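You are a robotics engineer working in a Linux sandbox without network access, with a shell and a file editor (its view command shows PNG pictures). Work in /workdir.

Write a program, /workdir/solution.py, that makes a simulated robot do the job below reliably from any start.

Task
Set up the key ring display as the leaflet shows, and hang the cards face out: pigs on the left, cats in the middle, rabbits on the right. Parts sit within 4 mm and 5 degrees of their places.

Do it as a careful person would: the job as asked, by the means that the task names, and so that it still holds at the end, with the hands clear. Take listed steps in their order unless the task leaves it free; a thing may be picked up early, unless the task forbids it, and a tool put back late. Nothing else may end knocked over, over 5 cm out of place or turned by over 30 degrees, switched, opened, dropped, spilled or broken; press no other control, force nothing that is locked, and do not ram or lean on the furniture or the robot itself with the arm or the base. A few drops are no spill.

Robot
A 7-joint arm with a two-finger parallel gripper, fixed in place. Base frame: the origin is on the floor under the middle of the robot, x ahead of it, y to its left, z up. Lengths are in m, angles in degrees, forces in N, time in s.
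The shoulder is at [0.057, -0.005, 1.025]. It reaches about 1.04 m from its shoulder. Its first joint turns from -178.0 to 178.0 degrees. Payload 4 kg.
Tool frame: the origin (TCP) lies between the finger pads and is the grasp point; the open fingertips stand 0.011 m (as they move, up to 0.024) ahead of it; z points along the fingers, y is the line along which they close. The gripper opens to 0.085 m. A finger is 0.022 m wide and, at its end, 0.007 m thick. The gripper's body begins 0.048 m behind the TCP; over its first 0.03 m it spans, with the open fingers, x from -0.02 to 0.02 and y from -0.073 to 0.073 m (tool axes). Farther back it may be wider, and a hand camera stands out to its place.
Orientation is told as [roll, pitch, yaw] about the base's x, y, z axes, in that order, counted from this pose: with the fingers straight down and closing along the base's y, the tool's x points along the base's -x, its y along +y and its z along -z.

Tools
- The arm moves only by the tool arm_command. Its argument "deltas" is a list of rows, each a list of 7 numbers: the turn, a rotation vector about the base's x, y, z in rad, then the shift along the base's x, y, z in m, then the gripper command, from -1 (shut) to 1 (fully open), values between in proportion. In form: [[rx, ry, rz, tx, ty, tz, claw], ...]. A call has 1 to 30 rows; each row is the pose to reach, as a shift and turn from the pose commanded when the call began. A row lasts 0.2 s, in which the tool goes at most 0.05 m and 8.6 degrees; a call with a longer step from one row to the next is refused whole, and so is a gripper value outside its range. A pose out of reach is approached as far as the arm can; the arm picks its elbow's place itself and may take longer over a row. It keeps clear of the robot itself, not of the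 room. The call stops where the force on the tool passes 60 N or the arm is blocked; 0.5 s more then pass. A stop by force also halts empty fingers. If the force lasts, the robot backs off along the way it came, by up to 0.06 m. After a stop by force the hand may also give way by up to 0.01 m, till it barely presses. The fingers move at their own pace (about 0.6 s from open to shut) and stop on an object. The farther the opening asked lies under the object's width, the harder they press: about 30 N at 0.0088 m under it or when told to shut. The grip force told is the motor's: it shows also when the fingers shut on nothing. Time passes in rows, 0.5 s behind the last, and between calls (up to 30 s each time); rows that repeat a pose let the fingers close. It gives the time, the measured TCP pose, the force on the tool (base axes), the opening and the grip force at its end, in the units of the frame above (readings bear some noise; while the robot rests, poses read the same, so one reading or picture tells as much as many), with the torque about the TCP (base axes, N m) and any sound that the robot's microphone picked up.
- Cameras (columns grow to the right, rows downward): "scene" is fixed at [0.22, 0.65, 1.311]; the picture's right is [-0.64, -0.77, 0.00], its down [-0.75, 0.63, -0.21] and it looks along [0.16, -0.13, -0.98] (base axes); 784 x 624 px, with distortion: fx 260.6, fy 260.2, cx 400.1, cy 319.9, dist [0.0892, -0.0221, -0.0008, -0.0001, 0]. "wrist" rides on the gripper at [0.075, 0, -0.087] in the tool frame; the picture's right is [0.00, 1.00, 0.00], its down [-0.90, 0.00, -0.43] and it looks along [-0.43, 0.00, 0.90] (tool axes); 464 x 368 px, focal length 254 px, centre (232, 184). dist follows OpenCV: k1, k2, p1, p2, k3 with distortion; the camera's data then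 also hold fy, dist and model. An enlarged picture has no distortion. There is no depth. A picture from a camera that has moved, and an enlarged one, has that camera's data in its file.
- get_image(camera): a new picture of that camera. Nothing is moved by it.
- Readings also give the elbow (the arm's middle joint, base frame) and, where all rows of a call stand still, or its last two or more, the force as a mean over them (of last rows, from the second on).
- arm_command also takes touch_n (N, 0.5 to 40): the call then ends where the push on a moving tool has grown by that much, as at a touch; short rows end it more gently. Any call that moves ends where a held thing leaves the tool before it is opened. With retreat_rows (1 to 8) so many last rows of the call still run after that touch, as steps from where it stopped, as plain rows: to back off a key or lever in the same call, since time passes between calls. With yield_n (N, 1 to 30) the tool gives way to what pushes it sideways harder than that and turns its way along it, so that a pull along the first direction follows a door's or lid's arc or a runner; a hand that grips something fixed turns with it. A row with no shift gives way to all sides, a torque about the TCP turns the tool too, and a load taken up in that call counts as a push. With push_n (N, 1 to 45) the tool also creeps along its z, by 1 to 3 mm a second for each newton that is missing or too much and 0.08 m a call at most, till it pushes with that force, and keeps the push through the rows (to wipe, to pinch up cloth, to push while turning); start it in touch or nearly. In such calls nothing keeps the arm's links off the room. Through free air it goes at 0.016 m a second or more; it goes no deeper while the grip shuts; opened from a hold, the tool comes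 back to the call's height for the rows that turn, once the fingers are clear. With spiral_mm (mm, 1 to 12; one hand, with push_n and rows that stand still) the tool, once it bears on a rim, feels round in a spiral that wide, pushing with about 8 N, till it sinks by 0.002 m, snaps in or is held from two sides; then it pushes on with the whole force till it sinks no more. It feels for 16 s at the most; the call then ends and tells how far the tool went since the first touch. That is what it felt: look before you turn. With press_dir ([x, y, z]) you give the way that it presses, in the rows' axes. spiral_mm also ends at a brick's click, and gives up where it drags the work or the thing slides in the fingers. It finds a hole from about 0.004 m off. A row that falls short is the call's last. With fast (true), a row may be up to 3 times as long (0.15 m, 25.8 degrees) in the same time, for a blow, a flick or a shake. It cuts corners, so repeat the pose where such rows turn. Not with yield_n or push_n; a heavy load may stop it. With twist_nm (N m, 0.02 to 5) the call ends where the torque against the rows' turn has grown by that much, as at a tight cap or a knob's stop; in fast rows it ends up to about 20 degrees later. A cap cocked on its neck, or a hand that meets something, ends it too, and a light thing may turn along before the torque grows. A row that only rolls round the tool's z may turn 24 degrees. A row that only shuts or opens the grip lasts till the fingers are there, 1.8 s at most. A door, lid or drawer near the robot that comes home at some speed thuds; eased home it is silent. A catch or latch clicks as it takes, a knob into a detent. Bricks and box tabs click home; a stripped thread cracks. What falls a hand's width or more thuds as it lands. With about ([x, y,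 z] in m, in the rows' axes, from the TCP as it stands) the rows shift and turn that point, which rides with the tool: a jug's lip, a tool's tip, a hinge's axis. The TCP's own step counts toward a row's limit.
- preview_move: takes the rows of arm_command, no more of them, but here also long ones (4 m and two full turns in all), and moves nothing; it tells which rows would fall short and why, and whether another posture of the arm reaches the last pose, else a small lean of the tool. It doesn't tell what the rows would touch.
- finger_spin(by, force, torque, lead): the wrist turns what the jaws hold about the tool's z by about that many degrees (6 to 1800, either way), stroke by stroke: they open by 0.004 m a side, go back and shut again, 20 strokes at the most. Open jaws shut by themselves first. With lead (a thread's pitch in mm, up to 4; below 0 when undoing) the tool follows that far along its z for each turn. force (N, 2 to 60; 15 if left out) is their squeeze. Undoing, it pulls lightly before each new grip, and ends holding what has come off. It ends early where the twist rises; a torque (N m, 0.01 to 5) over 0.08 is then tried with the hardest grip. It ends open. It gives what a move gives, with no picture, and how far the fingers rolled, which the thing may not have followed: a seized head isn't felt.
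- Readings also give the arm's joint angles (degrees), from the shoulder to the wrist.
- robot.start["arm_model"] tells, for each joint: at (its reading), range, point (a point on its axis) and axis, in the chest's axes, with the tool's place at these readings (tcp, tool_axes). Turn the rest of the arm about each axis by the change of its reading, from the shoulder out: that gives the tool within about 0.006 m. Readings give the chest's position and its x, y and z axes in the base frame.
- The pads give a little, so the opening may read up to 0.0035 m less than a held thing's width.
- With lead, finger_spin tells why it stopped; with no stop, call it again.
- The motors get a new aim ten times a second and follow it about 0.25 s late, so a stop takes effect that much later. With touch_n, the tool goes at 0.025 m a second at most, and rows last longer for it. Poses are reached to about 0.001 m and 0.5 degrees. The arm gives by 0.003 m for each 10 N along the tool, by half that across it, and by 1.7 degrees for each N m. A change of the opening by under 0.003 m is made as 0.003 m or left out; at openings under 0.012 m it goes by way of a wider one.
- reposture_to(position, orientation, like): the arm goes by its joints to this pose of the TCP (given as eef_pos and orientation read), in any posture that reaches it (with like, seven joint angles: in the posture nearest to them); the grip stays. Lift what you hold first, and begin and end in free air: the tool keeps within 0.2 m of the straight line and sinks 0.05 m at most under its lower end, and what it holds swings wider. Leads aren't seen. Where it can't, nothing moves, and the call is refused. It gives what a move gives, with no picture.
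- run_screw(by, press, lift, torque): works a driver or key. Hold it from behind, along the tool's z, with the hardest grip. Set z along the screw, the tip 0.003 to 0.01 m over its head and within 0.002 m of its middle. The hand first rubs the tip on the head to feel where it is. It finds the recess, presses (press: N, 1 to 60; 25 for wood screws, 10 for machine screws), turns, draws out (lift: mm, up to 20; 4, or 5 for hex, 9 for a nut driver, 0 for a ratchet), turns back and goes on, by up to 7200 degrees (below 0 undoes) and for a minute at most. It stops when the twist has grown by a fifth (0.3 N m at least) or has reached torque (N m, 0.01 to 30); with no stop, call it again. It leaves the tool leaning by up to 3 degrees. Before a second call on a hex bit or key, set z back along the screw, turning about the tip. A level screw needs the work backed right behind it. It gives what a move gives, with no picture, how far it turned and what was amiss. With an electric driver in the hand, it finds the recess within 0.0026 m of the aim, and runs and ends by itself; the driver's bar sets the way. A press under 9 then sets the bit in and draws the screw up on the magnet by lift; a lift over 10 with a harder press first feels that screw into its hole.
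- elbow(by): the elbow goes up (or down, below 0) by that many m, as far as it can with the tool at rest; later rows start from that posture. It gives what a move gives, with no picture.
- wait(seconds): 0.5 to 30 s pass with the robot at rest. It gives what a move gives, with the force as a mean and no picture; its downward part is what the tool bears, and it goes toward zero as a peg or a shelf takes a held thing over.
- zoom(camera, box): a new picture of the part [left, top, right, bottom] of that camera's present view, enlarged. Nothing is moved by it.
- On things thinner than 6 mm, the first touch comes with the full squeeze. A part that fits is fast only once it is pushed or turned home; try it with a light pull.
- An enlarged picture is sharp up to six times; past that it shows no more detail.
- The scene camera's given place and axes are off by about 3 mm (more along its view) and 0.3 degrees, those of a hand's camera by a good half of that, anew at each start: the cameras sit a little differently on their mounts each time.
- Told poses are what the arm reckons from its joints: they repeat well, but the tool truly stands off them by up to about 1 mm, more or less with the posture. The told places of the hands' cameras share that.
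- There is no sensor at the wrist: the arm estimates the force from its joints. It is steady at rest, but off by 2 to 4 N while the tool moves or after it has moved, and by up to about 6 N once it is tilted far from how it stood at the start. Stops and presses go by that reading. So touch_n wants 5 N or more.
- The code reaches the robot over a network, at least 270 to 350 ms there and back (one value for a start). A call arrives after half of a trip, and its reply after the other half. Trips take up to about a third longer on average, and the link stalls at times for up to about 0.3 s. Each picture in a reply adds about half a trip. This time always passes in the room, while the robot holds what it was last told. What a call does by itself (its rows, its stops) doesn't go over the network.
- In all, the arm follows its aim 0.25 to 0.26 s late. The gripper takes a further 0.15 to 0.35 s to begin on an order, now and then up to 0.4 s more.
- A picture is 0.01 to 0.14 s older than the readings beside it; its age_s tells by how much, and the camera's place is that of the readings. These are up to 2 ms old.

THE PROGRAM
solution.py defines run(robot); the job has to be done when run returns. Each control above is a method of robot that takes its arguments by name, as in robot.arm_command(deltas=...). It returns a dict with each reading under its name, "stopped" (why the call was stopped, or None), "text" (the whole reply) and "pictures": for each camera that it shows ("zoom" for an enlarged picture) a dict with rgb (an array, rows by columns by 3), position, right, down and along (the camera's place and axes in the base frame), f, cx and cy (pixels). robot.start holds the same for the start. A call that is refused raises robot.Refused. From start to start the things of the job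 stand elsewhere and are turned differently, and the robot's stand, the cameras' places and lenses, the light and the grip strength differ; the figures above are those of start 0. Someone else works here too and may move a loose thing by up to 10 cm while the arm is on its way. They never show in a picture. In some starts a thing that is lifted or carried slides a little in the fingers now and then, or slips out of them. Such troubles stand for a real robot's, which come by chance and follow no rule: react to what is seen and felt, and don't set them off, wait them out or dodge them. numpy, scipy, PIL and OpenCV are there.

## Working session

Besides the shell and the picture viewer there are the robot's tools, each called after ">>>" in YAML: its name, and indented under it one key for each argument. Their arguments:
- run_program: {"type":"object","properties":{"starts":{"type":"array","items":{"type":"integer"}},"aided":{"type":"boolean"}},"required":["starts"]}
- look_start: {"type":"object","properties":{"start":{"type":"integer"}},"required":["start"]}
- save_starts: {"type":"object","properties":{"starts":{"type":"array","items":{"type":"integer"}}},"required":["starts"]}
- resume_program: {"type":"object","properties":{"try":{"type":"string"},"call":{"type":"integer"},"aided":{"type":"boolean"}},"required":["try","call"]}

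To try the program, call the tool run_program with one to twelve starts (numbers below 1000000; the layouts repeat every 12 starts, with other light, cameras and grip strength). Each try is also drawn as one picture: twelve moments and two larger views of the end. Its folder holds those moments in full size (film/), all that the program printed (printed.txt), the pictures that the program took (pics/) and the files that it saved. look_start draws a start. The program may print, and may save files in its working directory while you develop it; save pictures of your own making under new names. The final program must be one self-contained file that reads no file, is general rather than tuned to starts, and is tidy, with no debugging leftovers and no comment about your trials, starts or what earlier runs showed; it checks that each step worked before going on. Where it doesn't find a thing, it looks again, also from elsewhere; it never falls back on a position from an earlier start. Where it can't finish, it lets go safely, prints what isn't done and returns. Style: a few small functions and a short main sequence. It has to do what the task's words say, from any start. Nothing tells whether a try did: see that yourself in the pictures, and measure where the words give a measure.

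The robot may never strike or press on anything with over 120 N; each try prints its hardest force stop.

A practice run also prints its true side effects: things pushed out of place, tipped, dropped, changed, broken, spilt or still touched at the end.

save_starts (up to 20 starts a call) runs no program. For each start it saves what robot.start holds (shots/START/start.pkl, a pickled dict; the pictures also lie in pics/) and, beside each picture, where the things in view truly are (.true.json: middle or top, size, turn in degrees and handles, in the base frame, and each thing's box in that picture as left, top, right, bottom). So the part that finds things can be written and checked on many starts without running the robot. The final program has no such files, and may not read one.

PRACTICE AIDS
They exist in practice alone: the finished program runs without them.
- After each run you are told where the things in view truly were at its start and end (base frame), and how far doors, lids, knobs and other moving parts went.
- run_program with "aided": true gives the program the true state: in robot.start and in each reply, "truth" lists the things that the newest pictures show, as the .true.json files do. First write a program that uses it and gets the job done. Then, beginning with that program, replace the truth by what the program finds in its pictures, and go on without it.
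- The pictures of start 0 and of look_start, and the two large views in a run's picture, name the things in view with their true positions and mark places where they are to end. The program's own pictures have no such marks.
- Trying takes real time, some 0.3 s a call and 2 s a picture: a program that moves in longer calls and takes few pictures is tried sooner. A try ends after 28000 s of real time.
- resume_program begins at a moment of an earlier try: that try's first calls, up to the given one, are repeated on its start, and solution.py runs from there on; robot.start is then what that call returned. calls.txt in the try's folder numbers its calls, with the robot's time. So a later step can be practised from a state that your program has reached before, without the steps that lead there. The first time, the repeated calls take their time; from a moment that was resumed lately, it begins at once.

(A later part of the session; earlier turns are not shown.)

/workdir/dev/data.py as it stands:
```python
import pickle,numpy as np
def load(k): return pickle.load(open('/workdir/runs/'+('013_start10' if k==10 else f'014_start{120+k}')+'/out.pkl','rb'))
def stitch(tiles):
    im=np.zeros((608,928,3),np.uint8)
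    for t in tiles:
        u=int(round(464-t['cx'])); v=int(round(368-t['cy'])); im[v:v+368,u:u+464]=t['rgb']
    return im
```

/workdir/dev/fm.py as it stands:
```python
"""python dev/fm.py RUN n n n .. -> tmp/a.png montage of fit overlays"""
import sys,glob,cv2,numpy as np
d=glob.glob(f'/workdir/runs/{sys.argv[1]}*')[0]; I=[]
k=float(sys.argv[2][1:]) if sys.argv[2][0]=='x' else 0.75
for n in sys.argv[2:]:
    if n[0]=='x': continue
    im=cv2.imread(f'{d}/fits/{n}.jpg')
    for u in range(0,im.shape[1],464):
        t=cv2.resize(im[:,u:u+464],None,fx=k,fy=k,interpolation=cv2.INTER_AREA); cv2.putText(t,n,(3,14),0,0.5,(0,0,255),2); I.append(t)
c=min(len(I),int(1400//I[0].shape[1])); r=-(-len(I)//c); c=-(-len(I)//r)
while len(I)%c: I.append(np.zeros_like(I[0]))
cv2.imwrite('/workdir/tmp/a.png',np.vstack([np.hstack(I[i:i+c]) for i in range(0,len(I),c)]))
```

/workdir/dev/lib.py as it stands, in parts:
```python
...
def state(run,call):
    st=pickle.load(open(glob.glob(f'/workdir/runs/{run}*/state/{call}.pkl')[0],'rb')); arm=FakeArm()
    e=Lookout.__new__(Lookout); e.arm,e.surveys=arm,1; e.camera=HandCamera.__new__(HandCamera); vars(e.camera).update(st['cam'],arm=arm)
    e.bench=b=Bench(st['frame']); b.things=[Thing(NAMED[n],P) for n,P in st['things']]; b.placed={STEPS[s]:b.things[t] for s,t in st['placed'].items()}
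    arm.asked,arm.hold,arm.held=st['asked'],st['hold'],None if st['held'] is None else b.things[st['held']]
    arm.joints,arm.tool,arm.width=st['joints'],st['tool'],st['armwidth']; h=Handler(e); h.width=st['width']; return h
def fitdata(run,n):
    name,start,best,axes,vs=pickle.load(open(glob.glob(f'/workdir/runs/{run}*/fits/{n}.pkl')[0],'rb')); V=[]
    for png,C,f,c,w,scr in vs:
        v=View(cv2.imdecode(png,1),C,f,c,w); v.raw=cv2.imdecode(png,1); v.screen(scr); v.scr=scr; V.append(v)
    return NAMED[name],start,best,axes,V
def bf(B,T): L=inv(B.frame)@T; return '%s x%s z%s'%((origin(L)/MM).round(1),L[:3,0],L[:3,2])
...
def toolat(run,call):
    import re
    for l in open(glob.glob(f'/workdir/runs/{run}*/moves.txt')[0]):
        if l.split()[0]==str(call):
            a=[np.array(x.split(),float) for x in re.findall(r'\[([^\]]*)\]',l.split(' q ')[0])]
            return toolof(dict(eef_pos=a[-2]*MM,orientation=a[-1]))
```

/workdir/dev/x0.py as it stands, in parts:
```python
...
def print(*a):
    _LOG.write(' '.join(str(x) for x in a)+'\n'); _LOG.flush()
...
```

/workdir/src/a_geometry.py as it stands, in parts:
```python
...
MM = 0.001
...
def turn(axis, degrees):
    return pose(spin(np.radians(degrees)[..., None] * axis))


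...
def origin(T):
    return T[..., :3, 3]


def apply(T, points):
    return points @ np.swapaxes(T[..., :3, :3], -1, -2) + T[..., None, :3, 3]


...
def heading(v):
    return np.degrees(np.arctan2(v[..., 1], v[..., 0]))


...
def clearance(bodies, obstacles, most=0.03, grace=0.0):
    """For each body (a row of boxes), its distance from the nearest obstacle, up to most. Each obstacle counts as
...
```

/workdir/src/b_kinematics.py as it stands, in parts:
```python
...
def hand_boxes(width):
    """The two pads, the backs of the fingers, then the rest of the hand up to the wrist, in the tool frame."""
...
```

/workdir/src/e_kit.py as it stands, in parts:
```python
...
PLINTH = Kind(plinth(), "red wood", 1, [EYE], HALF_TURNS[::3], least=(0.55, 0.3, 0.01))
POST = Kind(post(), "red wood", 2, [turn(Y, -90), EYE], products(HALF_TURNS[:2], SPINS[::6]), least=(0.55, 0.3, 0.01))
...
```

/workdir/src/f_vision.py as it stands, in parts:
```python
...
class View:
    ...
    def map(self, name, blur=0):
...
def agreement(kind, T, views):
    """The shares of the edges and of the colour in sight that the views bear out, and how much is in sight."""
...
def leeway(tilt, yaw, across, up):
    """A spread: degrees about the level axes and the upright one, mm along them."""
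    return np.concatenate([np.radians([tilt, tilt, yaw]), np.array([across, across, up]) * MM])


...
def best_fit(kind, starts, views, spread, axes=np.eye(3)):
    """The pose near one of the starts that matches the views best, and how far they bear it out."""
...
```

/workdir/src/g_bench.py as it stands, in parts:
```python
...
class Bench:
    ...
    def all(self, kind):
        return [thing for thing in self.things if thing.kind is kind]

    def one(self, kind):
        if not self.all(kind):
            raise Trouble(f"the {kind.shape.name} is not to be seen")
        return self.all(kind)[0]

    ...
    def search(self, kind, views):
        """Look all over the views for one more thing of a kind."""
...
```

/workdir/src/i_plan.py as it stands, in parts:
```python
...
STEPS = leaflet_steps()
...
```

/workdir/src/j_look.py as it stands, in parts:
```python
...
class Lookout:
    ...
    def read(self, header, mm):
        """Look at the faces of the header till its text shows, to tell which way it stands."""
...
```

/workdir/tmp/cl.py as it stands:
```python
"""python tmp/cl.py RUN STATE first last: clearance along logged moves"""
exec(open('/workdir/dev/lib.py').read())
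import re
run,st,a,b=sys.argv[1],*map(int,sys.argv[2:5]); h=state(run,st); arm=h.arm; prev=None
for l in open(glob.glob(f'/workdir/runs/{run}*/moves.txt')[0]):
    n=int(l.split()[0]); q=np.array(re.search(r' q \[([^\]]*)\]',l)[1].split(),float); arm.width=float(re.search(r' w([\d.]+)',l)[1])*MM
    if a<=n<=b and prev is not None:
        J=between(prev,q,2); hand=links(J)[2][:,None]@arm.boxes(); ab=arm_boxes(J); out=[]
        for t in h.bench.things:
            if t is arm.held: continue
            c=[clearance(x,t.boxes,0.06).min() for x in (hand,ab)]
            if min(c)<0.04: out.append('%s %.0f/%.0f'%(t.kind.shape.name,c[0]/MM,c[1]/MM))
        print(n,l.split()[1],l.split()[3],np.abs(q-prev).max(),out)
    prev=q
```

View /workdir/runs/053_start5/film.png

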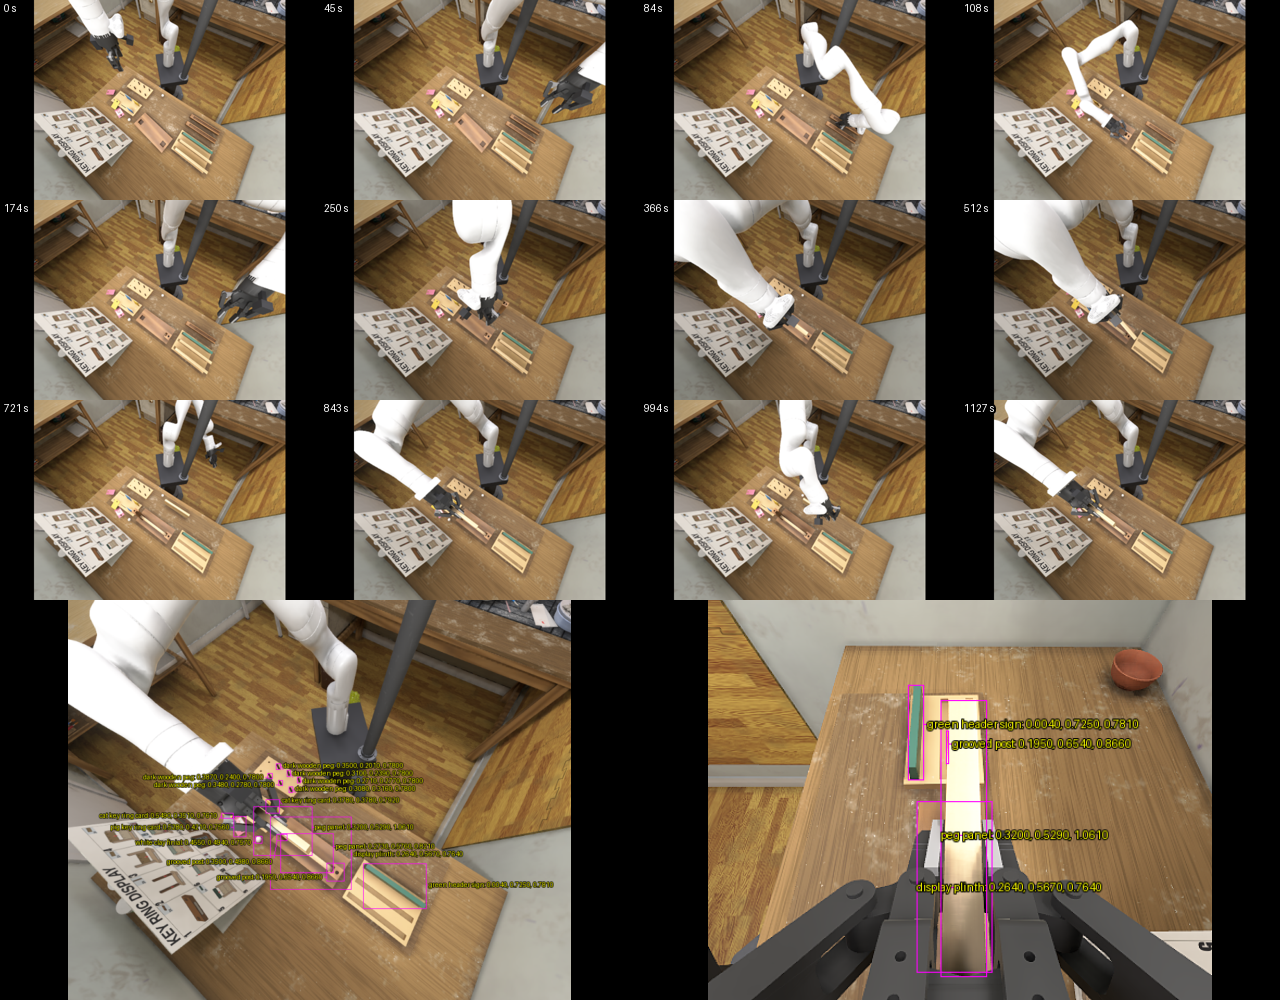

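```bash
cd /workdir; sed -n '48,145p' runs/053_start5/log.txt | grep -v "fit#" | cut -c1-150;  sed -n '130,142p;200,210p' runs/053_start5/log.txt | grep "fit#" | cut -c1-150; python tmp/cl.py 053_start5 189 186 188;  awk '$1>=184 && $1<=190' runs/053_start5/moves.txt | cut -c1-200
```

```text
122 210s pick post[-100 -104 111] x[1 0 0] z[0 0 1] grip30@[0 0 87] z[0 0 -1] x[-1 0 0] 
131 222s grasp -> True w29.9 g22
133 224s put step2 post[108 98 116] x[-1 0 0] z[0 0 1] 
146 243s arm_command 6 F [-0.5 0.8 2.8] w29.9 STOP in row 6: the force on the tool chan 
147 245s arm_command 4 F [-0.5 0.5 7.1] w29.9 
147 245s insert 0.0 -> True left 1.0 
151 249s carry_out step3 panel
151 249s pick panel[-295 73 46] x[1 0 0] z[0 0 1] grip15@[-17 0 22] z[-0.3 0 -0.9] x[-0.9 0 0.3] 
160 259s grasp -> True w14.8 g21
162 262s put step3 panel[-1 98 70] x[1 0 0] z[0 0 1] 
183 296s arm_command 6 F [-0.9 -0.9 1.4] w15.1 STOP in row 6: the force on the tool chan 
184 298s arm_command 4 F [-1.3 -0.6 1.9] w15.1 STOP in row 4: the force on the tool chan 
184 298s insert 0.0 -> True left 1.6 
188 302s carry_out step4 panel
188 302s pick panel[-296 129 46] x[1 0 0] z[0 0 1] grip15@[12 0 23] z[-0.5 0 -0.9] x[-0.9 0 0.5] 
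189 303s TROUBLE Trouble('the arm found no way') ['carry_out', 'bring', 'pick', 'travel']
189 303s look_over
221 367s missing [] undone [4, 5, 6, 7, 8, 9, 10, 11, 12, 13, 14, 15, 16, 17, 18, 19]
221 367s carry_out step4 panel
221 367s pick panel[-299 129 45] x[1 0 0] z[0 0 1] grip15@[12 0 23] z[-0.5 0 -0.9] x[-0.9 0 0.5] 
230 380s grasp -> True w14.8 g25
232 383s put step4 panel[-1 99 156] x[1 0 0] z[0 0 1] 
249 408s arm_command 22 F [-1.3 0.2 -1] w14.8 STOP in row 22: the force on the tool cha 
250 411s arm_command 6 F [-1.6 0.1 -1.7] w15.1 STOP in row 5: the force on the tool chan 
251 413s arm_command 5 F [-1.7 -0.4 -1.8] w15.1 STOP in row 4: the force on the tool chan 
251 413s insert 0.0 -> False left 13.5 
266 438s arm_command 22 F [-1.8 2.3 2.6] w15.1 STOP in row 13: the force on the tool cha 
267 440s arm_command 28 F [-2.1 1.9 2.8] w15.1 STOP in row 3: the force on the tool chan 
267 440s insert 1.3 -> False left 59.6 
282 462s arm_command 22 F [0.5 -1.4 1.7] w15.1 STOP in row 3: the force on the tool chan 
283 463s arm_command 30 F [-0.1 -0.6 2.2] w15.1 STOP in row 4: the force on the tool chan 
283 463s insert -1.3 -> False left 107.1 
297 480s arm_command 8 F [0.4 -0.8 3.1] w15.1 STOP in row 7: the force on the tool chan 
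298 483s arm_command 5 F [0.7 -1 2.8] w15.1 STOP in row 5: the force on the tool chan 
298 483s insert 0.3 -> False left 113.9 
307 491s TROUBLE Trouble('the post is hidden') ['carry_out', 'bring', 'put', 'check_mouths', 'refit', 'in_sight']
307 492s look_over
285 466s fit#70 plinth [0.85 0.33] [-0.1 0.1 0.1] [-2.8 -1.6 0] ERR [-2 -1.1 -2.3]
289 470s fit#71 post [0.8 0.31] [-0.1 0 0] [-0.1 0.1 1] ERR [-1.9 -1.1 -1.4]
293 475s fit#72 post [0.76 0] [0.1 0 0.7] [-0.4 -0.5 -0.1] ERR [-0.9 -1.7 -2.5]
293 475s fit#73 post [0.81 0.9] [1.2 0.4 0.3] [-0.5 -0.3 -0.4] ERR [-1.5 0.2 -3]
295 477s fit#74 panel [0.56 0.37] [0 0 0] [-0.1 0.1 0] ERR [-27.7 -0.1 4.5]
295 477s fit#75 panel [0.62 0.58] [0 -3.7 0.1] [-1 0.2 -6.2] ERR [-20.2 -0.1 3.1]
295 477s fit#76 panel [0.69 0.44] [-0.4 -7.5 0.5] [-0.2 0.4 15.7] ERR [-38.4 0.6 -2.6]
300 485s fit#77 plinth [0.79 1] [0.1 0.2 -0.2] [-2.3 1.7 0.5] ERR [-4.9 -1.2 -1.9]
304 489s fit#78 post [0.82 0.1] [0 0.1 0] [2.2 -2.2 0.2] ERR [-1 -1 -1.7]
426 687s fit#120 panel [0.73 0.48] [0.1 -0.5 -0.1] [-1.9 -0.1 0.1] ERR [-54.6 0.1 -4]
426 687s fit#121 panel [0.76 0.48] [0 -1.5 -0.1] [-2 -0.2 2.8] ERR [-54.8 0.1 -3.1]
426 687s fit#122 panel [0.58 0.41] [0.1 -6.8 -0.2] [7.6 -0.1 6.3] ERR [-71.2 0.4 -2.8]
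431 694s fit#123 plinth [0.89 0.6] [-0.1 0 0.1] [1.1 0.6 -0.1] ERR [-1.5 -1.4 -1.6]
435 698s fit#124 post [0.87 0.18] [0 0.1 0] [0.1 0.4 0.6] ERR [-1.5 -1.1 -1.1]
438 700s fit#125 post [0.22 0] [0 0 0] [0.1 0 0] ERR [-1.1 -0.8 -1.7]
438 701s fit#126 post [0 0] [1.3 -1.6 -1.4] [-1.9 -1.7 0.4] ERR [-1 -2.1 -1.3]
438 701s fit#127 post [0 0] [-0.4 3.6 -4.4] [-5.6 4.5 0.9] ERR [-6.1 -1.4 -1.2]
186 arm dt3.4 9.0 ['panel -2/60', 'post 10/60', 'post 22/60']
184 arm 4 dt1.9 [ 0.2 -0.3 -4.6] [264.8 583.7 865.9] [ -0.1  19.7 -45.4] q [ 59  47  -4  72 -20  56  83] F [-1.3 -0.6  1.9] w15.1 stopped in row 4: the force on the tool changed by as much as was aske
185 arm 4 dt1.8 [0. 0. 0.] [265.3 583.7 865.9] [ -0.4  20.1 -45.5] q [ 59  47  -4  72 -20  56  84] F [0.  1.4 0.8] w21.5 
186 arm 9 dt3.4 [ 17.2 -16.8  65.7] [282.5 566.9 930.4] [ -0.4  20.1 -45.5] q [ 57  42  -4  69 -18  65  82] F [ 0.1 -0.9 -0.7] w21.5 
189 arm 4 dt2.9 [0. 0. 0.] [282.5 566.8 930.5] [ -0.4  20.1 -45.5] q [ 57  42  -4  69 -18  65  82] F [-0.2 -0.8 -0.8] w21.5 
190 rep 0 dt2.1  [ 396.2  491.1 1112.3] [ 18.1  26.6 -60.3] q [ 38  21 -12  77 -16  57  73] F [-0.8  0.6 -0.1] w21.5 
```

```bash
cd /workdir; awk '$1>=221 && $1<=268' runs/053_start5/log.txt | grep "fit#" | cut -c1-150; awk '$1>=246 && $1<=253' runs/053_start5/moves.txt | cut -c1-150
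```

```text
221 350s fit#45 panel [0.85 0.52] [0.5 -0.5 -0.2] [1.9 1.4 -0.4] ERR [-1.7 2.4 -1.7]
225 376s fit#46 panel [0.89 1] [0.2 0.2 -0.3] [-0.8 -3.6 2.4] ERR [-0.9 -1.7 -1.7]
227 377s fit#47 panel [0.9 1] [0 0 0] [0 -0.1 0.4] ERR [-0.9 -1.7 -1.3]
232 383s fit#48 panel [0.92 0.74] [-0.2 0.1 0.1] [-0.3 -0.3 0.6] ERR [-0.5 -2.1 -2.1]
235 387s fit#49 panel [0.86 0.12] [0.1 0 0] [0.3 0.2 -0.5] ERR [-0.1 -0.8 -0.8]
236 388s fit#50 plinth [0.96 0.68] [-0.7 0.4 0] [-0.5 -1.2 -0.2] ERR [-0.2 -1 -1.5]
240 392s fit#51 post [0.78 0.29] [0 0 -0.1] [-0.8 -1.4 -0.5] ERR [-0.8 -1.7 -2.3]
240 392s fit#52 post [0.78 0.31] [-1 -0.6 0.2] [1.8 -1.6 -1.6] ERR [0 -2.2 -2.5]
240 392s fit#53 post [0.75 0.38] [-0.1 0.2 1.5] [1.7 -0.4 -1.6] ERR [-2.5 -2.5 -3]
244 397s fit#54 post [0.92 0.26] [-0.1 0.2 -0.2] [0.5 -1.5 0] ERR [0.4 -0.2 -1.7]
246 398s fit#55 panel [0.91 0.38] [-0.1 0.1 0] [0.3 -0.2 -0.5] ERR [-1 -0.8 -0.2]
253 421s fit#56 plinth [0.83 0.84] [-0.5 0.2 0.1] [-0.7 -1.9 -0.2] ERR [0 -1 -1.9]
257 425s fit#57 post [0.79 0.39] [-0.1 -0.2 -0.1] [-0.5 -0.6 -0.3] ERR [-1.6 -0.8 -2.2]
261 429s fit#58 post [0.51 0.5] [-0.5 0.2 0.5] [-0.1 -0.9 -0.1] ERR [-0.3 -0.5 -2.1]
261 429s fit#59 post [0.56 0.48] [-0.7 0.3 0.4] [-0.4 -1 -0.3] ERR [-0.7 -1.2 -2.3]
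261 430s fit#60 post [0.5 0.76] [-4 3.7 -10.1] [-11 -3.9 3.5] ERR [-2 -7 -0.1]
263 431s fit#61 panel [0.79 0.25] [0.1 -0.3 -0.1] [-0.4 0 0.7] ERR [-2.1 -0.8 -0.4]
247 arm 1 dt1.6 [-0.2  0.3 -4.7] [ 288.8  559.9 1064.3] [  0.1  29.8 -44.3] q [ 52  37  -1  59 -29  81  86] F [-0.1  0.7  1. ] w14.8 
248 arm 8 dt2.4 [ 0.4  0.3 -9.2] [ 289.1  559.9 1055.4] [ -0.2  29.8 -44.7] q [ 52  37  -1  60 -29  80  86] F [ 0.  -0.1  3.1] w14.8 
249 arm 22 dt5.2 [   0.1    0.3 -105.3] [288.  561.1 961.1] [ -0.2  30.7 -44.7] q [ 52  41  -2  71 -32  67  94] F [-1.3  0.2 -1. ] w14.8 stopped in ro
250 arm 6 dt1.9 [  1.2  -0.9 -11. ] [288.2 561.  959.5] [  0.   30.  -44.3] q [ 52  41  -2  71 -31  67  94] F [-1.6  0.1 -1.7] w15.1 stopped in row 5:
251 arm 5 dt1.6 [ 1.  -0.8 -9.4] [288.6 560.8 959.7] [ -0.1  29.8 -44.3] q [ 52  41  -2  71 -31  67  94] F [-1.7 -0.4 -1.8] w15.1 stopped in row 4: th
252 arm 29 dt6.6 [  0.6  -0.6 140.4] [ 289.2  560.4 1100. ] [ -0.1  29.7 -44.3] q [ 52  37  -3  52 -28  87  82] F [-1.2 -0.2 -2.9] w15.1 
```

```bash
cd /workdir; export OMP_NUM_THREADS=1 OPENBLAS_NUM_THREADS=1; cat > tmp/t.py <<'E'
exec(open('dev/lib.py').read())
h=state('053_start5',232); arm=h.arm; b=h.bench
T=toolat('053_start5',250); P=b.one(PLINTH).pose
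print(bf(b,T), (origin(inv(P)@T@arm.hold)/MM).round(1))
H=T@hand_boxes(0.015)
for t in b.placed.values(): print(t.kind.shape.name,(clearance(H[:,None],t.boxes,0.06)/MM).round())
for t in b.all(POST): print((apply(inv(T),apply(t.pose,np.array([[15,0,111],[-15,0,111]])*MM))/MM).round())
print((apply(inv(P),apply(T@arm.hold,np.array([[-103,0,-42],[103,0,-42],[-103,0,42],[103,0,42]])*MM))/MM).round(1))
E
python tmp/t.py; python dev/fm.py 053_start5 x0.5 49 51 54 55 57 58 61
```

```text
[ 22.3  98.8 211.3] x[-0.87 -0.    0.5 ] z[-0.5  -0.   -0.87] [ -0.4  12.  152.6]
plinth [60. 60. 60. 60. 60. 60. 60. 60. 60. 60. 60. 60.]
post [60. 60. 60. 60. 60. 60. 60. 60. 60. 60. 60. 60.]
post [55. 55. 58. 59. 48. 36. 34. 51. 30. 60. 60. 60.]
panel [60. 60. 60. 60. 60. 60. 60. 60. 60. 60. 60. 60.]
[[-54.  -1. -50.]
 [-80.  -1. -65.]]
[[111.   1.  45.]
 [137.   2.  60.]]
[[-103.5   11.4  110.7]
 [ 102.5   12.9  110.5]
 [-103.4   11.2  194.7]
 [ 102.6   12.7  194.5]]
```

View /workdir/tmp/a.png

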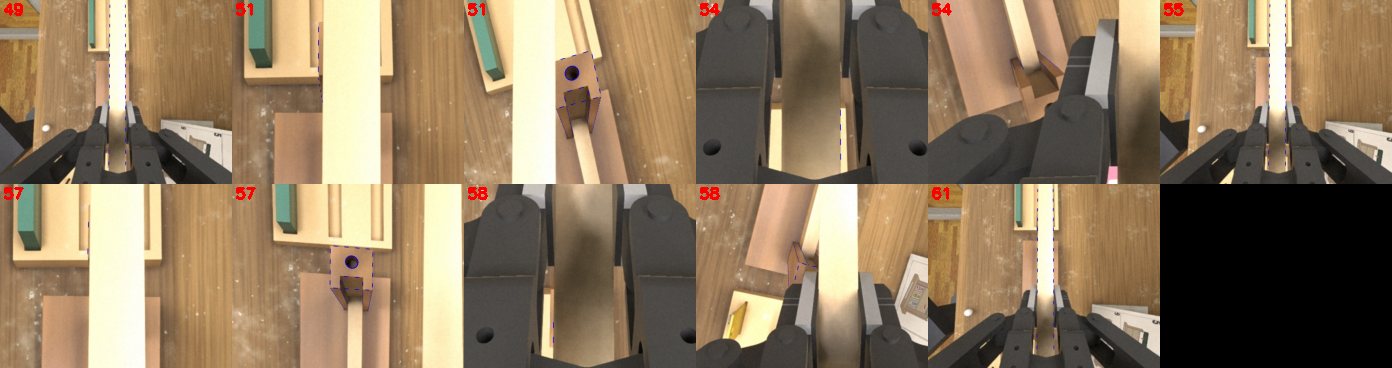

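```bash
cd /workdir; sed -n '318,492p' runs/053_start2/log.txt | grep -v "fit#" | cut -c1-140 | head -50; awk '$1>=565 && $1<=570 || $1>=970 && $1<=978' runs/053_start2/moves.txt | cut -c1-140
```

```text
567 718s grasp -> True w8.0 g31
569 721s put step15 peg[0 51 187] x[1 0 0] z[0 -1 0.2] 
570 723s reposture_to 0 F [-0.7 -1.1 2.1] w0.0 STOP thing left the tool; the commanded THUD
570 723s TROUBLE Trouble('a thing slipped out of the fingers') ['carry_out', 'bring', 'put', 'travel', 'reach', '<genexpr>', 'reposture', 'n
571 724s PEGS [-9.2 86] 85 [-8.5 86] 85 [-8.5 86] 85 [-8.5 170] 83
571 724s look_over
673 966s missing ['peg'] undone [15, 16, 17, 18, 19]
674 973s PEGS [-9.2 86] 85 [-8.5 86] 85 [-8.5 86] 85 [-8.5 170] 83
674 973s carry_out step15 peg
674 975s pick peg[316 -62 30] x[1 0 0] z[0 0 1] grip8@[1 0 16] z[0.7 0 -0.7] x[-0.7 0 -0.7] 
682 983s grasp -> True w8.0 g32
684 986s put step15 peg[-1 53 185] x[1 0 0] z[0 -1 0.2] 
700 1010s push left 8.1 yield -0.0
702 1013s push left 2.8 yield -0.4
704 1017s push left 0.1 yield -0.5
704 1017s insert 0.0 -> True left 0.1 
717 1030s PEGS [-9.2 85] 86 [-8.5 86] 85 [-8.5 86] 85 [-8.5 170] 83 [-8.5 170] 83
717 1030s carry_out step16 peg
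717 1030s TROUBLE Trouble('a peg is not to be seen') ['carry_out']
718 1032s PEGS [-9.2 85] 86 [-8.5 86] 85 [-8.5 86] 85 [-8.5 170] 83 [-8.5 170] 83
718 1032s look_over
773 1129s missing [] undone [16, 17, 18, 19]
774 1141s PEGS [-9.2 85] 86 [-8.5 86] 85 [-8.5 86] 85 [-8.5 170] 83 [-8.5 170] 83
774 1141s carry_out step16 peg
774 1152s pick peg[248 99 20] x[-0.8 -0.6 0] z[-0.6 0.8 0] grip8@[-1 0 17] z[-1 0 0] x[0 0 1] 
783 1168s grasp -> True w8.0 g32
785 1182s put slot peg[371 -116 30] x[1 0 0] z[0 0 1] 
800 1205s arm_command 6 F [-0.9 0.2 3.4] w8.0 STOP in row 6: the force on the tool chan 
801 1207s arm_command 3 F [-0.7 -0.1 3.3] w8.0 STOP in row 3: the force on the tool chan 
801 1207s insert 0.0 -> True left 0.3 
804 1211s pick peg[373 -114 30] x[1 0 0] z[0 0 1] grip8@[1 0 16] z[0.7 0 -0.7] x[-0.7 0 -0.7] 
815 1223s grasp -> True w8.0 g32
817 1226s put step16 peg[61 53 185] x[1 0 0] z[0 -1 0.2] 
833 1243s push left 7.6 yield 0.2
835 1246s push left 3.0 yield 0.3
837 1248s push left 1.3 yield 0.3
837 1248s insert 0.0 -> True left 1.3 
849 1259s reseat step8 peg
859 1270s reseat step9 peg
869 1280s push left 0.4 yield -0.1
871 1283s reseat step10 peg
886 1297s reseat step8 peg
896 1307s push left 1.0 yield 0.0
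898 1310s reseat step10 peg
908 1322s push left 1.3 yield 0.4
915 1328s reseat step8 peg
925 1340s push left -0.6 yield -0.1
927 1343s reseat step9 peg
938 1357s PEGS [-7.8 86] 85 [-9.2 85] 86 [-9.2 85] 86 [-7.8 170] 83 [-7.8 170] 83 [-8.5 170] 96
938 1357s carry_out step17 pink card
565 arm 1 dt1.6 [-0.4 -0.1 -0.4] [459.3 226.  833.8] [  0.  -45.1 142.5] q [  8  56  -1  76 -30  83 -34] F [0.4 0.1 1.8] w14.4 
566 arm 7 dt2.2 [-15.6  10.8 -20.1] [443.2 236.6 813.2] [  0.5 -44.7 141.6] q [ 10  56  -2  80 -31  78 -33] F [ 0.1 -0.9  1.4] w14.4 
567 arm 4 dt2.0 [0. 0. 0.] [443.4 236.5 813.2] [  0.5 -44.7 141.6] q [ 10  56  -2  80 -31  78 -33] F [-0.1 -0.9  1.4] w8.0 
568 arm 7 dt2.1 [ 0.1  0.1 54.1] [443.5 236.4 867.8] [  0.5 -44.7 141.6] q [ 10  51  -2  80 -31  84 -36] F [-0.1  0.4  1. ] w8.0 
570 rep 0 dt3.9  [523.1 365.6 967.6] [-28.6  -9.5 166.1] q [ 28  34   6  83 -38  59 -21] F [-0.7 -1.1  2.1] w0.0 the held thing left the too
970 arm 7 dt2.1 [ 10.   -9.9 -23.9] [ 90.6 485.2 772.6] [  0.5 -30.4 -44.3] q [ 90  60 -17  71  32  79  20] F [-1.4 -1.6  0.8] w53.2 
971 arm 4 dt2.0 [0. 0. 0.] [ 89.9 485.3 773.3] [  0.2 -30.4 -44.2] q [ 90  60 -17  71  32  79  20] F [-0.9 -2.6  2.9] w46.0 
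972 arm 4 dt1.6 [ 0.  0. 26.] [ 90.4 484.8 798.3] [  0.4 -30.3 -44.2] q [ 89  58 -18  71  32  82  21] F [-1.1 -2.4 -0.3] w46.0 
974 rep 0 dt3.1  [ 78.9 693.6 966.3] [ 22.1  10.6 -56.6] q [90 43 -9 63 25 57 15] F [-0.5 -2.   0.2] w46.0 
975 rep 0 dt3.1  [-234.8  784.4 1019.6] [ 10.   54.8 -37.5] q [ 88  52 -34  62  -2  20  41] F [ 7.1 -5.6  5.7] w46.0 the force on the tool p
977 rep 0 dt3.5  [ 340.9  578.3 1077.3] [ 10.8  35.9 -77.8] q [ 45  25 -17  82 -12  41  47] F [0.5 0.2 1.5] w46.0 
978 rep 0 dt2.9  [ 458.4  141.1 1128.1] [   0.2   30.4 -129.5] q [  6  -2   2 101 -25  61  55] F [-0.2 -1.2 -0.1] w40.0 the held thing left 
```

```bash
cd /workdir; sed -n '275,720p' runs/053_start11/log.txt | grep -v "fit#" | grep -v "arm_command\|push left\|grasp -> True" | cut -c1-150 | awk '$1>=960'
```

```text
970 1423s insert 0.0 -> True left 0.1 
979 1431s reseat step8 peg
991 1447s reseat step9 peg
1013 1469s reseat step8 peg
1025 1484s reseat step9 peg
1046 1507s reseat step10 peg
1058 1524s reseat step8 peg
1072 1541s PEGS [-8.4 86] 85 [-9.8 85] 86 [-12.7 84] 91 [-8.4 170] 83 [-8.4 170] 82
1072 1541s carry_out step16 peg
1072 1542s pick peg[318 -63 31] x[1 0 0] z[0 0 1] grip8@[1 0 16] z[0.7 0 -0.7] x[-0.7 0 -0.7] 
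1085 1556s put step16 peg[62 76 187] x[1 0 0] z[0 -1 0.2] 
1104 1580s insert 0.0 -> True left 1.0 
1116 1592s reseat step10 peg
1130 1613s reseat step9 peg
1145 1633s TROUBLE Trouble('a peg is not in its hole') ['firm_pegs', 'looseness', 'gauge']
1146 1634s PEGS [-10.5 85] 87 [-9.9 86] 85 [-9.1 170] 83 [-8.4 170] 83 [-8.5 170] 82
1146 1634s look_over
1218 1725s missing [] undone [13, 17, 18, 19]
1219 1729s PEGS [-10.5 85] 87 [-9.9 86] 85 [-9.1 170] 83 [-8.4 170] 83 [-8.5 170] 82
1219 1729s carry_out step13 blue card
1219 1730s pick blue card[231 175 -1] x[-0.4 -0.9 0.2] z[0.9 -0.4 0.1] grip46@[0 -8 6] z[0 0.5 -0.9] x[0 -0.9 -0.5] 
1231 1740s put step13 blue card[64 75 75] x[1 0 0] z[0 -0.1 1] 
1231 1740s TROUBLE Trouble('the arm found no way') ['carry_out', 'bring', 'put', 'travel']
1232 1742s PEGS [-10.5 85] 87 [-9.9 86] 85 [-9.1 170] 83 [-8.4 170] 83 [-8.5 170] 82
1232 1742s look_over
1250 1766s REFUSED reposture_to it found no way there; nothing moved
1308 1908s REFUSED reposture_to it found no way there; nothing moved
1316 1943s REFUSED reposture_to it found no way there; nothing moved
1318 1948s REFUSED reposture_to it found no way there; nothing moved
1318 1948s REFUSED reposture_to it found no way there; nothing moved
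1338 2029s REFUSED reposture_to it found no way there; nothing moved
1339 2034s REFUSED reposture_to it found no way there; nothing moved
1347 2057s missing [] undone [7, 10, 13, 17, 18, 19]
1347 2057s carry_out step7 finial
1347 2057s park blue card[105 -76 261] x[-0.6 -0.8 -0.2] z[0.8 -0.6 -0.2]
1347 2060s put rest blue card[-175 -78 36] x[-1 0 0] z[0 -0.3 1] 
1354 2097s insert 0.0 -> True left 0.9 
1356 2101s inspect blue card[-175 -104 0] x[-1 0 0] z[0 -1 0] 
1358 2104s free 
1358 2104s park blue card[51 25 33] x[1 -0.3 0] z[-0.1 -0.5 -0.8] 
1358 2107s pick blue card[51 25 33] x[1 -0.3 0] z[-0.1 -0.5 -0.8] grip46@[0 -5 -20] z[0 -1 0.3] x[0 -0.3 -1] 
1368 2125s put rest blue card[-300 -130 12] x[0 1 0] z[1 0 -0.2] 
1374 2140s insert 0.0 -> True left 0.2 
1376 2143s inspect blue card[-300 -130 12] x[0 1 0] z[1 0 -0.2] 
1379 2148s free 
1379 2148s TROUBLE Trouble("the finial can't be reached") ['carry_out', 'free']
1379 2148s END t 2574.3
```

```bash
cd /workdir; awk '$1>=833 && $1<=938' runs/053_start2/log.txt | grep -v "plinth\|arm_command" | sed -E 's/ [0-9]+s / /; s/fit#([0-9]+) peg \[([-0-9.]+) ([-0-9.]+)\] .*ERR/g\1 s\2 out \3 E/' | cut -c1-90 | tr '\n' ';'; echo; echo; awk '$1>=880 && $1<=1146' runs/053_start11/log.txt | grep -v "plinth\|arm_command\| panel \|pick\|grasp" | sed -E 's/ [0-9]+s / /; s/fit#([0-9]+) peg \[([-0-9.]+) ([-0-9.]+)\] .*ERR/g\1 s\2 out \3 E/' | cut -c1-100 | tr '\n' ';'
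```

```text
833 push left 7.6 yield 0.2;835 push left 3.0 yield 0.3;837 push left 1.3 yield 0.3;837 insert 0.0 -> True left 1.3 ;841 g260 s0.24 out 2 E [0.4 -2.7 -3];847 g262 s0.56 out 2 E [-0.8 -1.5 -0.2];848 g263 s0.57 out 1.4 E [-1.1 -1 -0.1];849 g264 s0.54 out 1.4 E [-1.6 -1.8 -0.1];849 reseat step8 peg;853 g266 s0.55 out 1.6 E [-0.9 -1.4 -0.4];859 reseat step9 peg;863 g269 s0.6 out 1.6 E [-1.1 -1.2 -0.2];869 push left 0.4 yield -0.1;871 reseat step10 peg;875 g273 s0.51 out 1.8 E [-0.1 -0.1 -0.6];884 g276 s0.58 out 1.6 E [-0.8 -1.1 0];885 g277 s0.54 out 1 E [-0.8 -1.9 -0.8];886 g278 s0.51 out 1.6 E [-1.1 -1.9 0];886 reseat step8 peg;890 g280 s0.55 out 1.4 E [-0.7 -0.8 -0.3];896 push left 1.0 yield 0.0;898 reseat step10 peg;902 g284 s0.5 out 1.6 E [0.2 -0.5 -0.5];908 push left 1.3 yield 0.4;913 g288 s0.59 out 2.4 E [-0.6 -1.8 -0.1];914 g289 s0.57 out 1.4 E [-1.1 -0.9 0.2];915 g290 s0.47 out 0.6 E [-0.1 -1.5 -0.5];915 reseat step8 peg;919 g292 s0.55 out 2 E [-0.7 -1.6 -0.4];925 push left -0.6 yield -0.1;927 reseat step9 peg;931 g296 s0.6 out 1.6 E [-1.4 -0.8 -0.4];938 PEGS [-7.8 86] 85 [-9.2 85] 86 [-9.2 85] 86 [-7.8 170] 83 [-7.8 170] 83 [-8.5 170] 96;938 carry_out step17 pink card;938 pick pink card[426 23 11] x[-0.8 0.3 0.4] z[0.3 0.9 -0.2] grip46@[0 1 -22] z[0 -0.9 0.;

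883 g298 s0.55 out 1.2 E [-0.5 -1.1 -0.2];884 g299 s0.5 out -0.2 E [-0.7 -0.3 0.1];887 g301 s0.55 out 0.8 E [-0.1 0.6 -0.4];888 PEGS [-8.5 86] 85 [-7.8 86] 85 [-7.8 86] 84;888 carry_out step14 peg;893 g302 s0.87 out 1 E [-1.2 0.4 -0.7];895 g303 s0.86 out 0.93 E [-1.1 0.8 -0.3];900 g304 s0.85 out 0.92 E [-0.5 0.7 -0.2];900 put step14 peg[-60 78 187] x[1 0 0] z[0 -1 0.2] ;903 g305 s0.84 out 0.74 E [0 -0.9 0.2];910 g308 s0.83 out 0.89 E [-0.9 -0.9 -0.6];915 push left 7.7 yield -0.3;917 push left 3.5 yield -0.1;919 push left 0.1 yield 0.0;919 insert 0.0 -> True left 0.1 ;923 g314 s0.52 out -0.6 E [0.5 0.1 -0.5];929 g316 s0.57 out 1.2 E [0.6 0.3 -0.1];930 g317 s0.57 out 0.8 E [0.4 -0.5 0];934 g319 s0.5 out 0.6 E [1 -1 -0.1];935 PEGS [-8.5 86] 85 [-7.8 86] 85 [-7.8 86] 85 [-7.7 170] 83;935 carry_out step15 peg;941 g320 s0.91 out 1 E [-1.2 0.2 -0.4];943 g321 s0.81 out 1 E [-2 -0.1 0.8];948 g322 s0.81 out 0.99 E [-1.1 0.1 2.5];948 put step15 peg[3 77 188] x[1 0 0] z[0 -1 0.2] ;952 g323 s0.72 out 0.75 E [-0.5 -2.3 0.3];952 g324 s0.68 out 0.88 E [-2.9 -3.2 -7.6];952 g325 s0.74 out 0.88 E [-4.3 -1.1 -13.2];959 g328 s0.87 out 0.8 E [0.5 -0.3 -0.3];964 push left 9.7 yield 2.0;966 push left 7.7 yield 0.2;968 push left 3.3 yield 0.1;970 push left 0.1 yield -0.1;970 insert 0.0 -> True left 0.1 ;974 g335 s0.19 out 0.8 E [0.7 -0.1 -1.5];977 g337 s0.59 out 2 E [-0.2 -1.7 1.6];978 g338 s0.54 out 1.4 E [-0.3 -0.7 1.8];979 g339 s0.5 out 1 E [-0.1 -1.4 0.9];979 reseat step8 peg;983 g341 s0.56 out 1.4 E [-0.3 -1.3 0.1];989 push left 1.2 yield 0.1;991 reseat step9 peg;995 g345 s0.44 out 1.2 E [0.6 -0.7 0.2];1009 g348 s0.55 out 1.2 E [-0.4 -2 0.7];1010 g349 s0.5 out 1 E [-0.3 -1.1 1.7];1013 g351 s0.5 out 3 E [-0.5 -1.6 0.2];1013 reseat step8 peg;1017 g353 s0.56 out 1.2 E [0 0.1 0.2];1023 push left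 0.5 yield -0.1;1025 reseat step9 peg;1029 g357 s0.45 out 0.8 E [0.4 -0.8 -0.1];1041 g360 s0.56 out 1.6 E [0.7 -0.2 1.2];1042 g361 s0.52 out 0.8 E [0.2 -0.9 0.4];1046 g363 s0.49 out 2.2 E [2.2 -1.4 0.8];1046 reseat step10 peg;1058 reseat step8 peg;1063 g367 s0.55 out 2 E [0 -0.9 -0.3];1069 push left 0.8 yield 0.3;1072 PEGS [-8.4 86] 85 [-9.8 85] 86 [-12.7 84] 91 [-8.4 170] 83 [-8.4 170] 82;1072 carry_out step16 peg;1078 g370 s0.86 out 1 E [-4.9 1.2 0];1080 g371 s0.84 out 0.84 E [0.1 1.1 -0.2];1085 g372 s0.79 out 0.99 E [-0.4 0.8 0];1085 put step16 peg[62 76 187] x[1 0 0] z[0 -1 0.2] ;1088 g373 s0.85 out 0.68 E [-0.1 0.6 0.7];1095 g376 s0.83 out 0.8 E [0.4 -0.1 0.7];1100 push left 8.8 yield 0.2;1102 push left 2.1 yield -0.1;1104 push left 1.0 yield 0.2;1104 insert 0.0 -> True left 1.0 ;1108 g382 s0.23 out 0.6 E [1.6 -0.2 -0.2];1114 g384 s0.56 out 0.8 E [-0.1 -0.3 2.3];1115 g385 s0.51 out 1.4 E [0.5 -0.8 3.1];1116 g386 s0.53 out 5.6 E [-0.3 -2 3.4];1116 reseat step10 peg;1128 push left 1.0 yield -0.1;1130 reseat step9 peg;1134 g391 s0.5 out 2.6 E [-0.3 -1.2 0.2];1143 g394 s0.52 out 2 E [-0.4 -1.3 0.7];1144 g395 s0.56 out 0.8 E [-0.6 -0.8 0.1];1145 g396 s0.11 out 5.4 E [62.6 -5 -1.8];1145 TROUBLE Trouble('a peg is not in its hole') ['firm_pegs', 'looseness', 'gauge'];1146 PEGS [-10.5 85] 87 [-9.9 86] 85 [-9.1 170] 83 [-8.4 170] 83 [-8.5 170] 82;1146 look_over;
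```

```bash
cd /workdir
awk '$1>=370 && $1<=1420' runs/053_start0/log.txt | grep "PEGS\|reseat\|TROUBLE\|yield [1-9]\|False\|carry_out step1[1-9]\|THUD" | sed -E 's/ [0-9]+s / /; s/carry_out//' | cut -c1-110 | tr '\n' ';'
```

```text
384 TROUBLE Trouble('a thing slipped out of the fingers') ['', 'bring', 'pick', 'line', 'follow', 'rows', 'not;476 push left 2.2 yield 3.9;481 PEGS [-7.4 86] 83;518 push left 0.5 yield 1.2;523 PEGS [-7.4 86] 83 [-7.1 87] 82;556 push left -0.1 yield 1.1;561 PEGS [-8.1 86] 83 [-7.8 86] 82 [-8.9 86] 83;561  step11 pink card;607 PEGS [-8.1 86] 85 [-7.8 86] 82 [-8.9 86] 83;607  step12 yellow card;647 PEGS [-8.1 86] 85 [-8.5 86] 84 [-8.9 86] 83;647  step13 blue card;690 PEGS [-8.1 86] 85 [-9.2 86] 85 [-8.9 86] 84;690  step14 peg;736 PEGS [-8.8 85] 85 [-9.2 86] 85 [-8.9 86] 85 [-8.8 170] 83;736  step15 peg;779 reseat step8 peg;794 reseat step8 peg;811 PEGS [-8.1 86] 85 [-9.2 86] 85 [-9.6 86] 85 [-8.8 170] 83 [-9.2 170] 84;811  step16 peg;841 push left 13.9 yield 5.0;843 push left 13.6 yield 5.3;844 insert 0.0 -> False left 13.7 ;857 push left 12.5 yield 3.8;877 reseat step9 peg;889 reseat step10 peg;901 reseat step8 peg;918 reseat step10 peg;928 reseat step9 peg;946 PEGS [-8.8 85] 86 [-8.5 86] 84 [-8.9 86] 85 [-8.1 170] 84 [-9.9 170] 84 [-8.1 171] 82;946  step17 pink card;1014 PEGS [-8.8 85] 86 [-8.5 86] 85 [-8.9 86] 85 [-8.8 170] 85 [-9.9 170] 84 [-8.1 170] 82;1014  step18 yellow card;1082 reseat step15 peg;1094 reseat step8 peg;1107 reseat step14 peg;1137 reseat step9 peg;1150 reseat step10 peg;1160 reseat step8 peg;1182 reseat step15 peg;1196 reseat step14 peg;1209 PEGS [-8.8 85] 86 [-9.9 85] 86 [-9.5 85] 86 [-8.8 170] 85 [-8.5 170] 85 [-8.1 170] 83;1209  step19 blue card;1276 reseat step9 peg;1290 reseat step8 peg;1302 reseat step10 peg;1312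 reseat step14 peg;1332 PEGS [-8.8 85] 86 [-9.2 86] 85 [-9.5 85] 86 [-8.8 170] 85 [-9.9 169] 86 [-9.5 170] 85;1411 PEGS [-8.8 85] 86 [-9.2 86] 85 [-9.5 85] 86 [-8.8 170] 85 [-9.9 169] 86 [-9.5 170] 85;1411  step11 pink card;1417 TROUBLE Trouble("the pink card can't be reached") ['', 'free'];1418 PEGS [-8.8 85] 86 [-9.2 86] 85 [-9.5 85] 86 [-8.8 170] 85 [-9.9 169] 86 [-9.5 170] 85;
```

```bash
cd /workdir; awk '$1>=1332 && $1<=1412' runs/053_start0/log.txt | cut -c1-120 | head -30; for r in 0 2 11; do grep -A3 "insert.*True" runs/053_start$r/log.txt | grep "fit#.*card" | head -8 | cut -c1-110; done
```

```text
1332 1709s PEGS [-8.8 85] 86 [-9.2 86] 85 [-9.5 85] 86 [-8.8 170] 85 [-9.9 169] 86 [-9.5 170] 85
1332 1709s look_over
1367 1751s fit#440 plinth [0.83 0.55] [0.2 -0.1 0.1] [0.1 0.9 -0.1] ERR [-0.8 -0.3 -0.4]
1368 1752s fit#441 blue card [0.91 0.95] [-0.7 0.7 0.9] [-0.2 3.3 -0.1] ERR [-0.2 3.4 84.1]
1373 1761s fit#442 plinth [0.81 0.56] [0 -0.3 -0.2] [-0.1 0.2 0.1] ERR [-0.8 -0.8 -0.4]
1374 1762s fit#443 yellow card [0.93 0.96] [-0.7 0.8 -4.3] [0.2 0.8 -0.8] ERR [0.5 5.7 -0.5]
1377 1767s fit#444 plinth [0.8 0.52] [0.1 -0.4 0.1] [1.2 -0.3 -0.6] ERR [-0.3 -0.6 -1.1]
1378 1768s fit#445 pink card [0.93 1] [-0.2 1 -10.7] [1.7 1.7 0.1] ERR [1.8 5.2 -0.6]
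1380 1772s fit#446 plinth [0.86 0.49] [0.4 -0.4 0] [1.3 0.7 1.4] ERR [-0.4 -0.1 0]
1381 1773s fit#447 blue card [0.94 1] [-0.3 0.9 -12.5] [2.4 3 -0.2] ERR [2 4.9 0.6]
1383 1776s fit#448 plinth [0.87 0.4] [0.3 -0.5 0] [0.7 0.6 -0.7] ERR [-0.3 0.2 -0.7]
1384 1777s fit#449 yellow card [0.93 0.94] [0.3 0.5 -14.5] [1.9 1.4 0.3] ERR [2.3 5.5 0.3]
1387 1783s fit#450 plinth [0.89 0.29] [0.4 -0.4 0.2] [0.3 -0.2 -0.3] ERR [-0.1 -0.2 -1.1]
1388 1784s fit#451 pink card [0.92 1] [0.2 0.7 -17.3] [2.6 2.9 -0.5] ERR [2.3 5.9 -0.9]
1392 1790s fit#452 plinth [0.85 0.53] [0.3 -0.5 -0.2] [0 0.9 0.8] ERR [-0.7 -0.1 -0.4]
1393 1791s fit#453 pink card [0.94 1] [0.3 0.6 -17] [2.6 2.5 -0.2] ERR [1.7 5.9 -0.1]
1396 1799s fit#454 plinth [0.84 0.39] [-0.3 0 0.2] [0.6 -0.5 0.7] ERR [-0.2 -0.6 0]
1397 1800s fit#455 peg [0.49 1.2] [1.8 -0.5 0] [-0.1 -0.4 1.2] ERR [1.1 -0.2 0.5]
1401 1806s fit#456 plinth [0.77 0.5] [0.1 -0.1 -0.1] [0.4 0.3 0.2] ERR [-0.4 0.2 0]
1402 1807s fit#457 finial [0.8 0.85] [0 0 -2.6] [-0.8 -1.7 -0.6] 
1406 1818s fit#458 plinth [0.74 0.47] [-0.2 -0.2 -0.1] [0.3 0.5 -1] ERR [-0.5 0.1 -1]
1407 1819s fit#459 finial [0.86 0.81] [0 0 -0.6] [-2.1 -0.1 -0.2] 
1409 1822s fit#460 plinth [0.72 0.36] [-0.2 -0.1 0.1] [0 -0.6 1.2] ERR [-1.2 -0.2 -0.4]
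1410 1823s fit#461 header [0.85 0.93] [0.3 -0.6 -0.2] [0.8 0.4 -0.5] 
1410 1825s missing [] undone [11]
1411 1828s PEGS [-8.8 85] 86 [-9.2 86] 85 [-9.5 85] 86 [-8.8 170] 85 [-9.9 169] 86 [-9.5 170] 85
1411 1828s carry_out step11 pink card
1411 1828s pick pink card[-62 -19 74] x[1 -0.3 0] z[0 0 1] grip46@[0 -6 -8] z[0 0.7 -0.7] x[0 0.7 0.7] 
602 791s fit#181 pink card [0.92 1] [-0.9 0.4 -0.7] [0.2 -1.2 -0.3] ERR [0.1 6.1 -0.5]
641 841s fit#192 yellow card [0.89 0.93] [-0.4 0.3 -0.6] [0.7 -0.8 -0.2] ERR [-0.2 5.5 0.2]
682 885s fit#204 blue card [0.89 0.89] [-0.5 0.6 -0.7] [0.4 -0.7 -0.3] ERR [-0.1 5.4 0.2]
972 1276s fit#314 pink card [0.95 1] [-0.3 0.5 0.3] [-4.3 2.8 1.5] ERR [0 0.2 -5.9]
1003 1310s fit#323 pink card [0.87 0.91] [-0.4 0.5 -0.3] [-1.4 -1 0.5] ERR [-0.2 6 -0.2]
1043 1362s fit#334 yellow card [0.95 1] [-0.3 0 -0.2] [1.5 -2.1 1.3] ERR [0.9 0.2 -6.1]
1074 1399s fit#343 yellow card [0.91 0.92] [-0.5 0.4 -0.6] [-1.7 -0.1 -1] ERR [-0.2 5.5 -0.8]
1231 1583s fit#399 blue card [0.95 1] [0.1 -0.3 0.1] [-0.2 -0.5 0.5] ERR [-283.5 -103.2 -70.1]
421 552s fit#137 pink card [0.89 0.96] [-0.5 0.8 -0.2] [0.5 -1 0.3] ERR [-0.2 4.9 0]
467 603s fit#155 yellow card [0.85 0.85] [-0.3 0.3 -0.5] [-0.1 -1.2 0.4] ERR [-0.3 4.6 0.2]
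504 642s fit#167 blue card [0.91 0.92] [-0.7 0.6 -0.5] [1.2 -1.2 -0.4] ERR [-0.2 5.5 0]
962 1393s fit#302 pink card [0.95 1] [0.1 -0.2 0.3] [3.8 -3.9 -0.4] ERR [-0.1 -1.1 -5.9]
777 1194s fit#259 pink card [0.88 0.96] [-2.9 -1.6 0.9] [0.3 -1.1 -0.6] ERR [0.1 5.8 0.7]
823 1243s fit#275 yellow card [0.87 0.89] [-0.6 0.1 0.4] [0.6 -0.7 0.3] ERR [0.3 6.2 1.2]
862 1283s fit#289 blue card [0.87 0.85] [-3 -1.1 1.1] [0.7 -1.7 0.2] ERR [-164 -103.5 68.6]
1358 2104s fit#442 blue card [0.96 1] [-0.3 -0.1 0.3] [-1.6 -2.7 2.1] ERR [0.1 -0.4 -5.3]
1379 2148s fit#447 blue card [0.99 1] [0.9 -0.8 0.3] [0.4 0 -0.5] ERR [-125.2 -22.7 3.9]
```

```bash
cd /workdir; export OMP_NUM_THREADS=1 OPENBLAS_NUM_THREADS=1; cat > tmp/tw.py <<'E'
exec(open('dev/lib.py').read())
import re
run,st,a,b=sys.argv[1],*map(int,sys.argv[2:5]); h=state(run,st); B=h.bench; out=[]
for l in open(glob.glob(f'runs/{run}*/log.txt')[0]):
    n=int(l.split()[0])
    if not a<=n<=b: continue
    m=re.search(r'fit#(\d+) plinth',l)
    if 'reseat' in l or 'carry_out' in l or re.search(r'yield [1-9]',l): out.append(' '.join(l.split()[2:4] if 'yield' not in l else l.split()[5:]))
    if m:
        _,_,best,_,V=fitdata(run,m[1]); r=[]
        for s in STEPS[11:14]:
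            T=best@s.rest; v=V[0]
            if agreement(s.kind,T,V)[2]<0.3: r.append('.'); continue
            P,sh=best_fit(s.kind,[T@turn(Z,y) for y in (0,-12)],V,leeway(1,6,2,1))
            r.append('%.0f'%heading((inv(best)@P)[:3,0]) if sh[0]>0.75 and sh[1]>0.8 else '?')
        if any(x not in '.?' for x in r): out.append('%d(%s)'%(n,','.join(r)))
print(' '.join(out))
E
python tmp/tw.py 053_start0 690 600 1335
```

```text
carry_out step12 carry_out step13 carry_out step14 carry_out step15 reseat step8 reseat step8 carry_out step16 yield 5.0 yield 5.3 yield 3.8 reseat step9 reseat step10 reseat step8 reseat step10 reseat step9 carry_out step17 carry_out step18 reseat step15 reseat step8 reseat step14 reseat step9 reseat step10 reseat step8 reseat step15 reseat step14 carry_out step19 reseat step9 reseat step8 reseat step10 reseat step14
```

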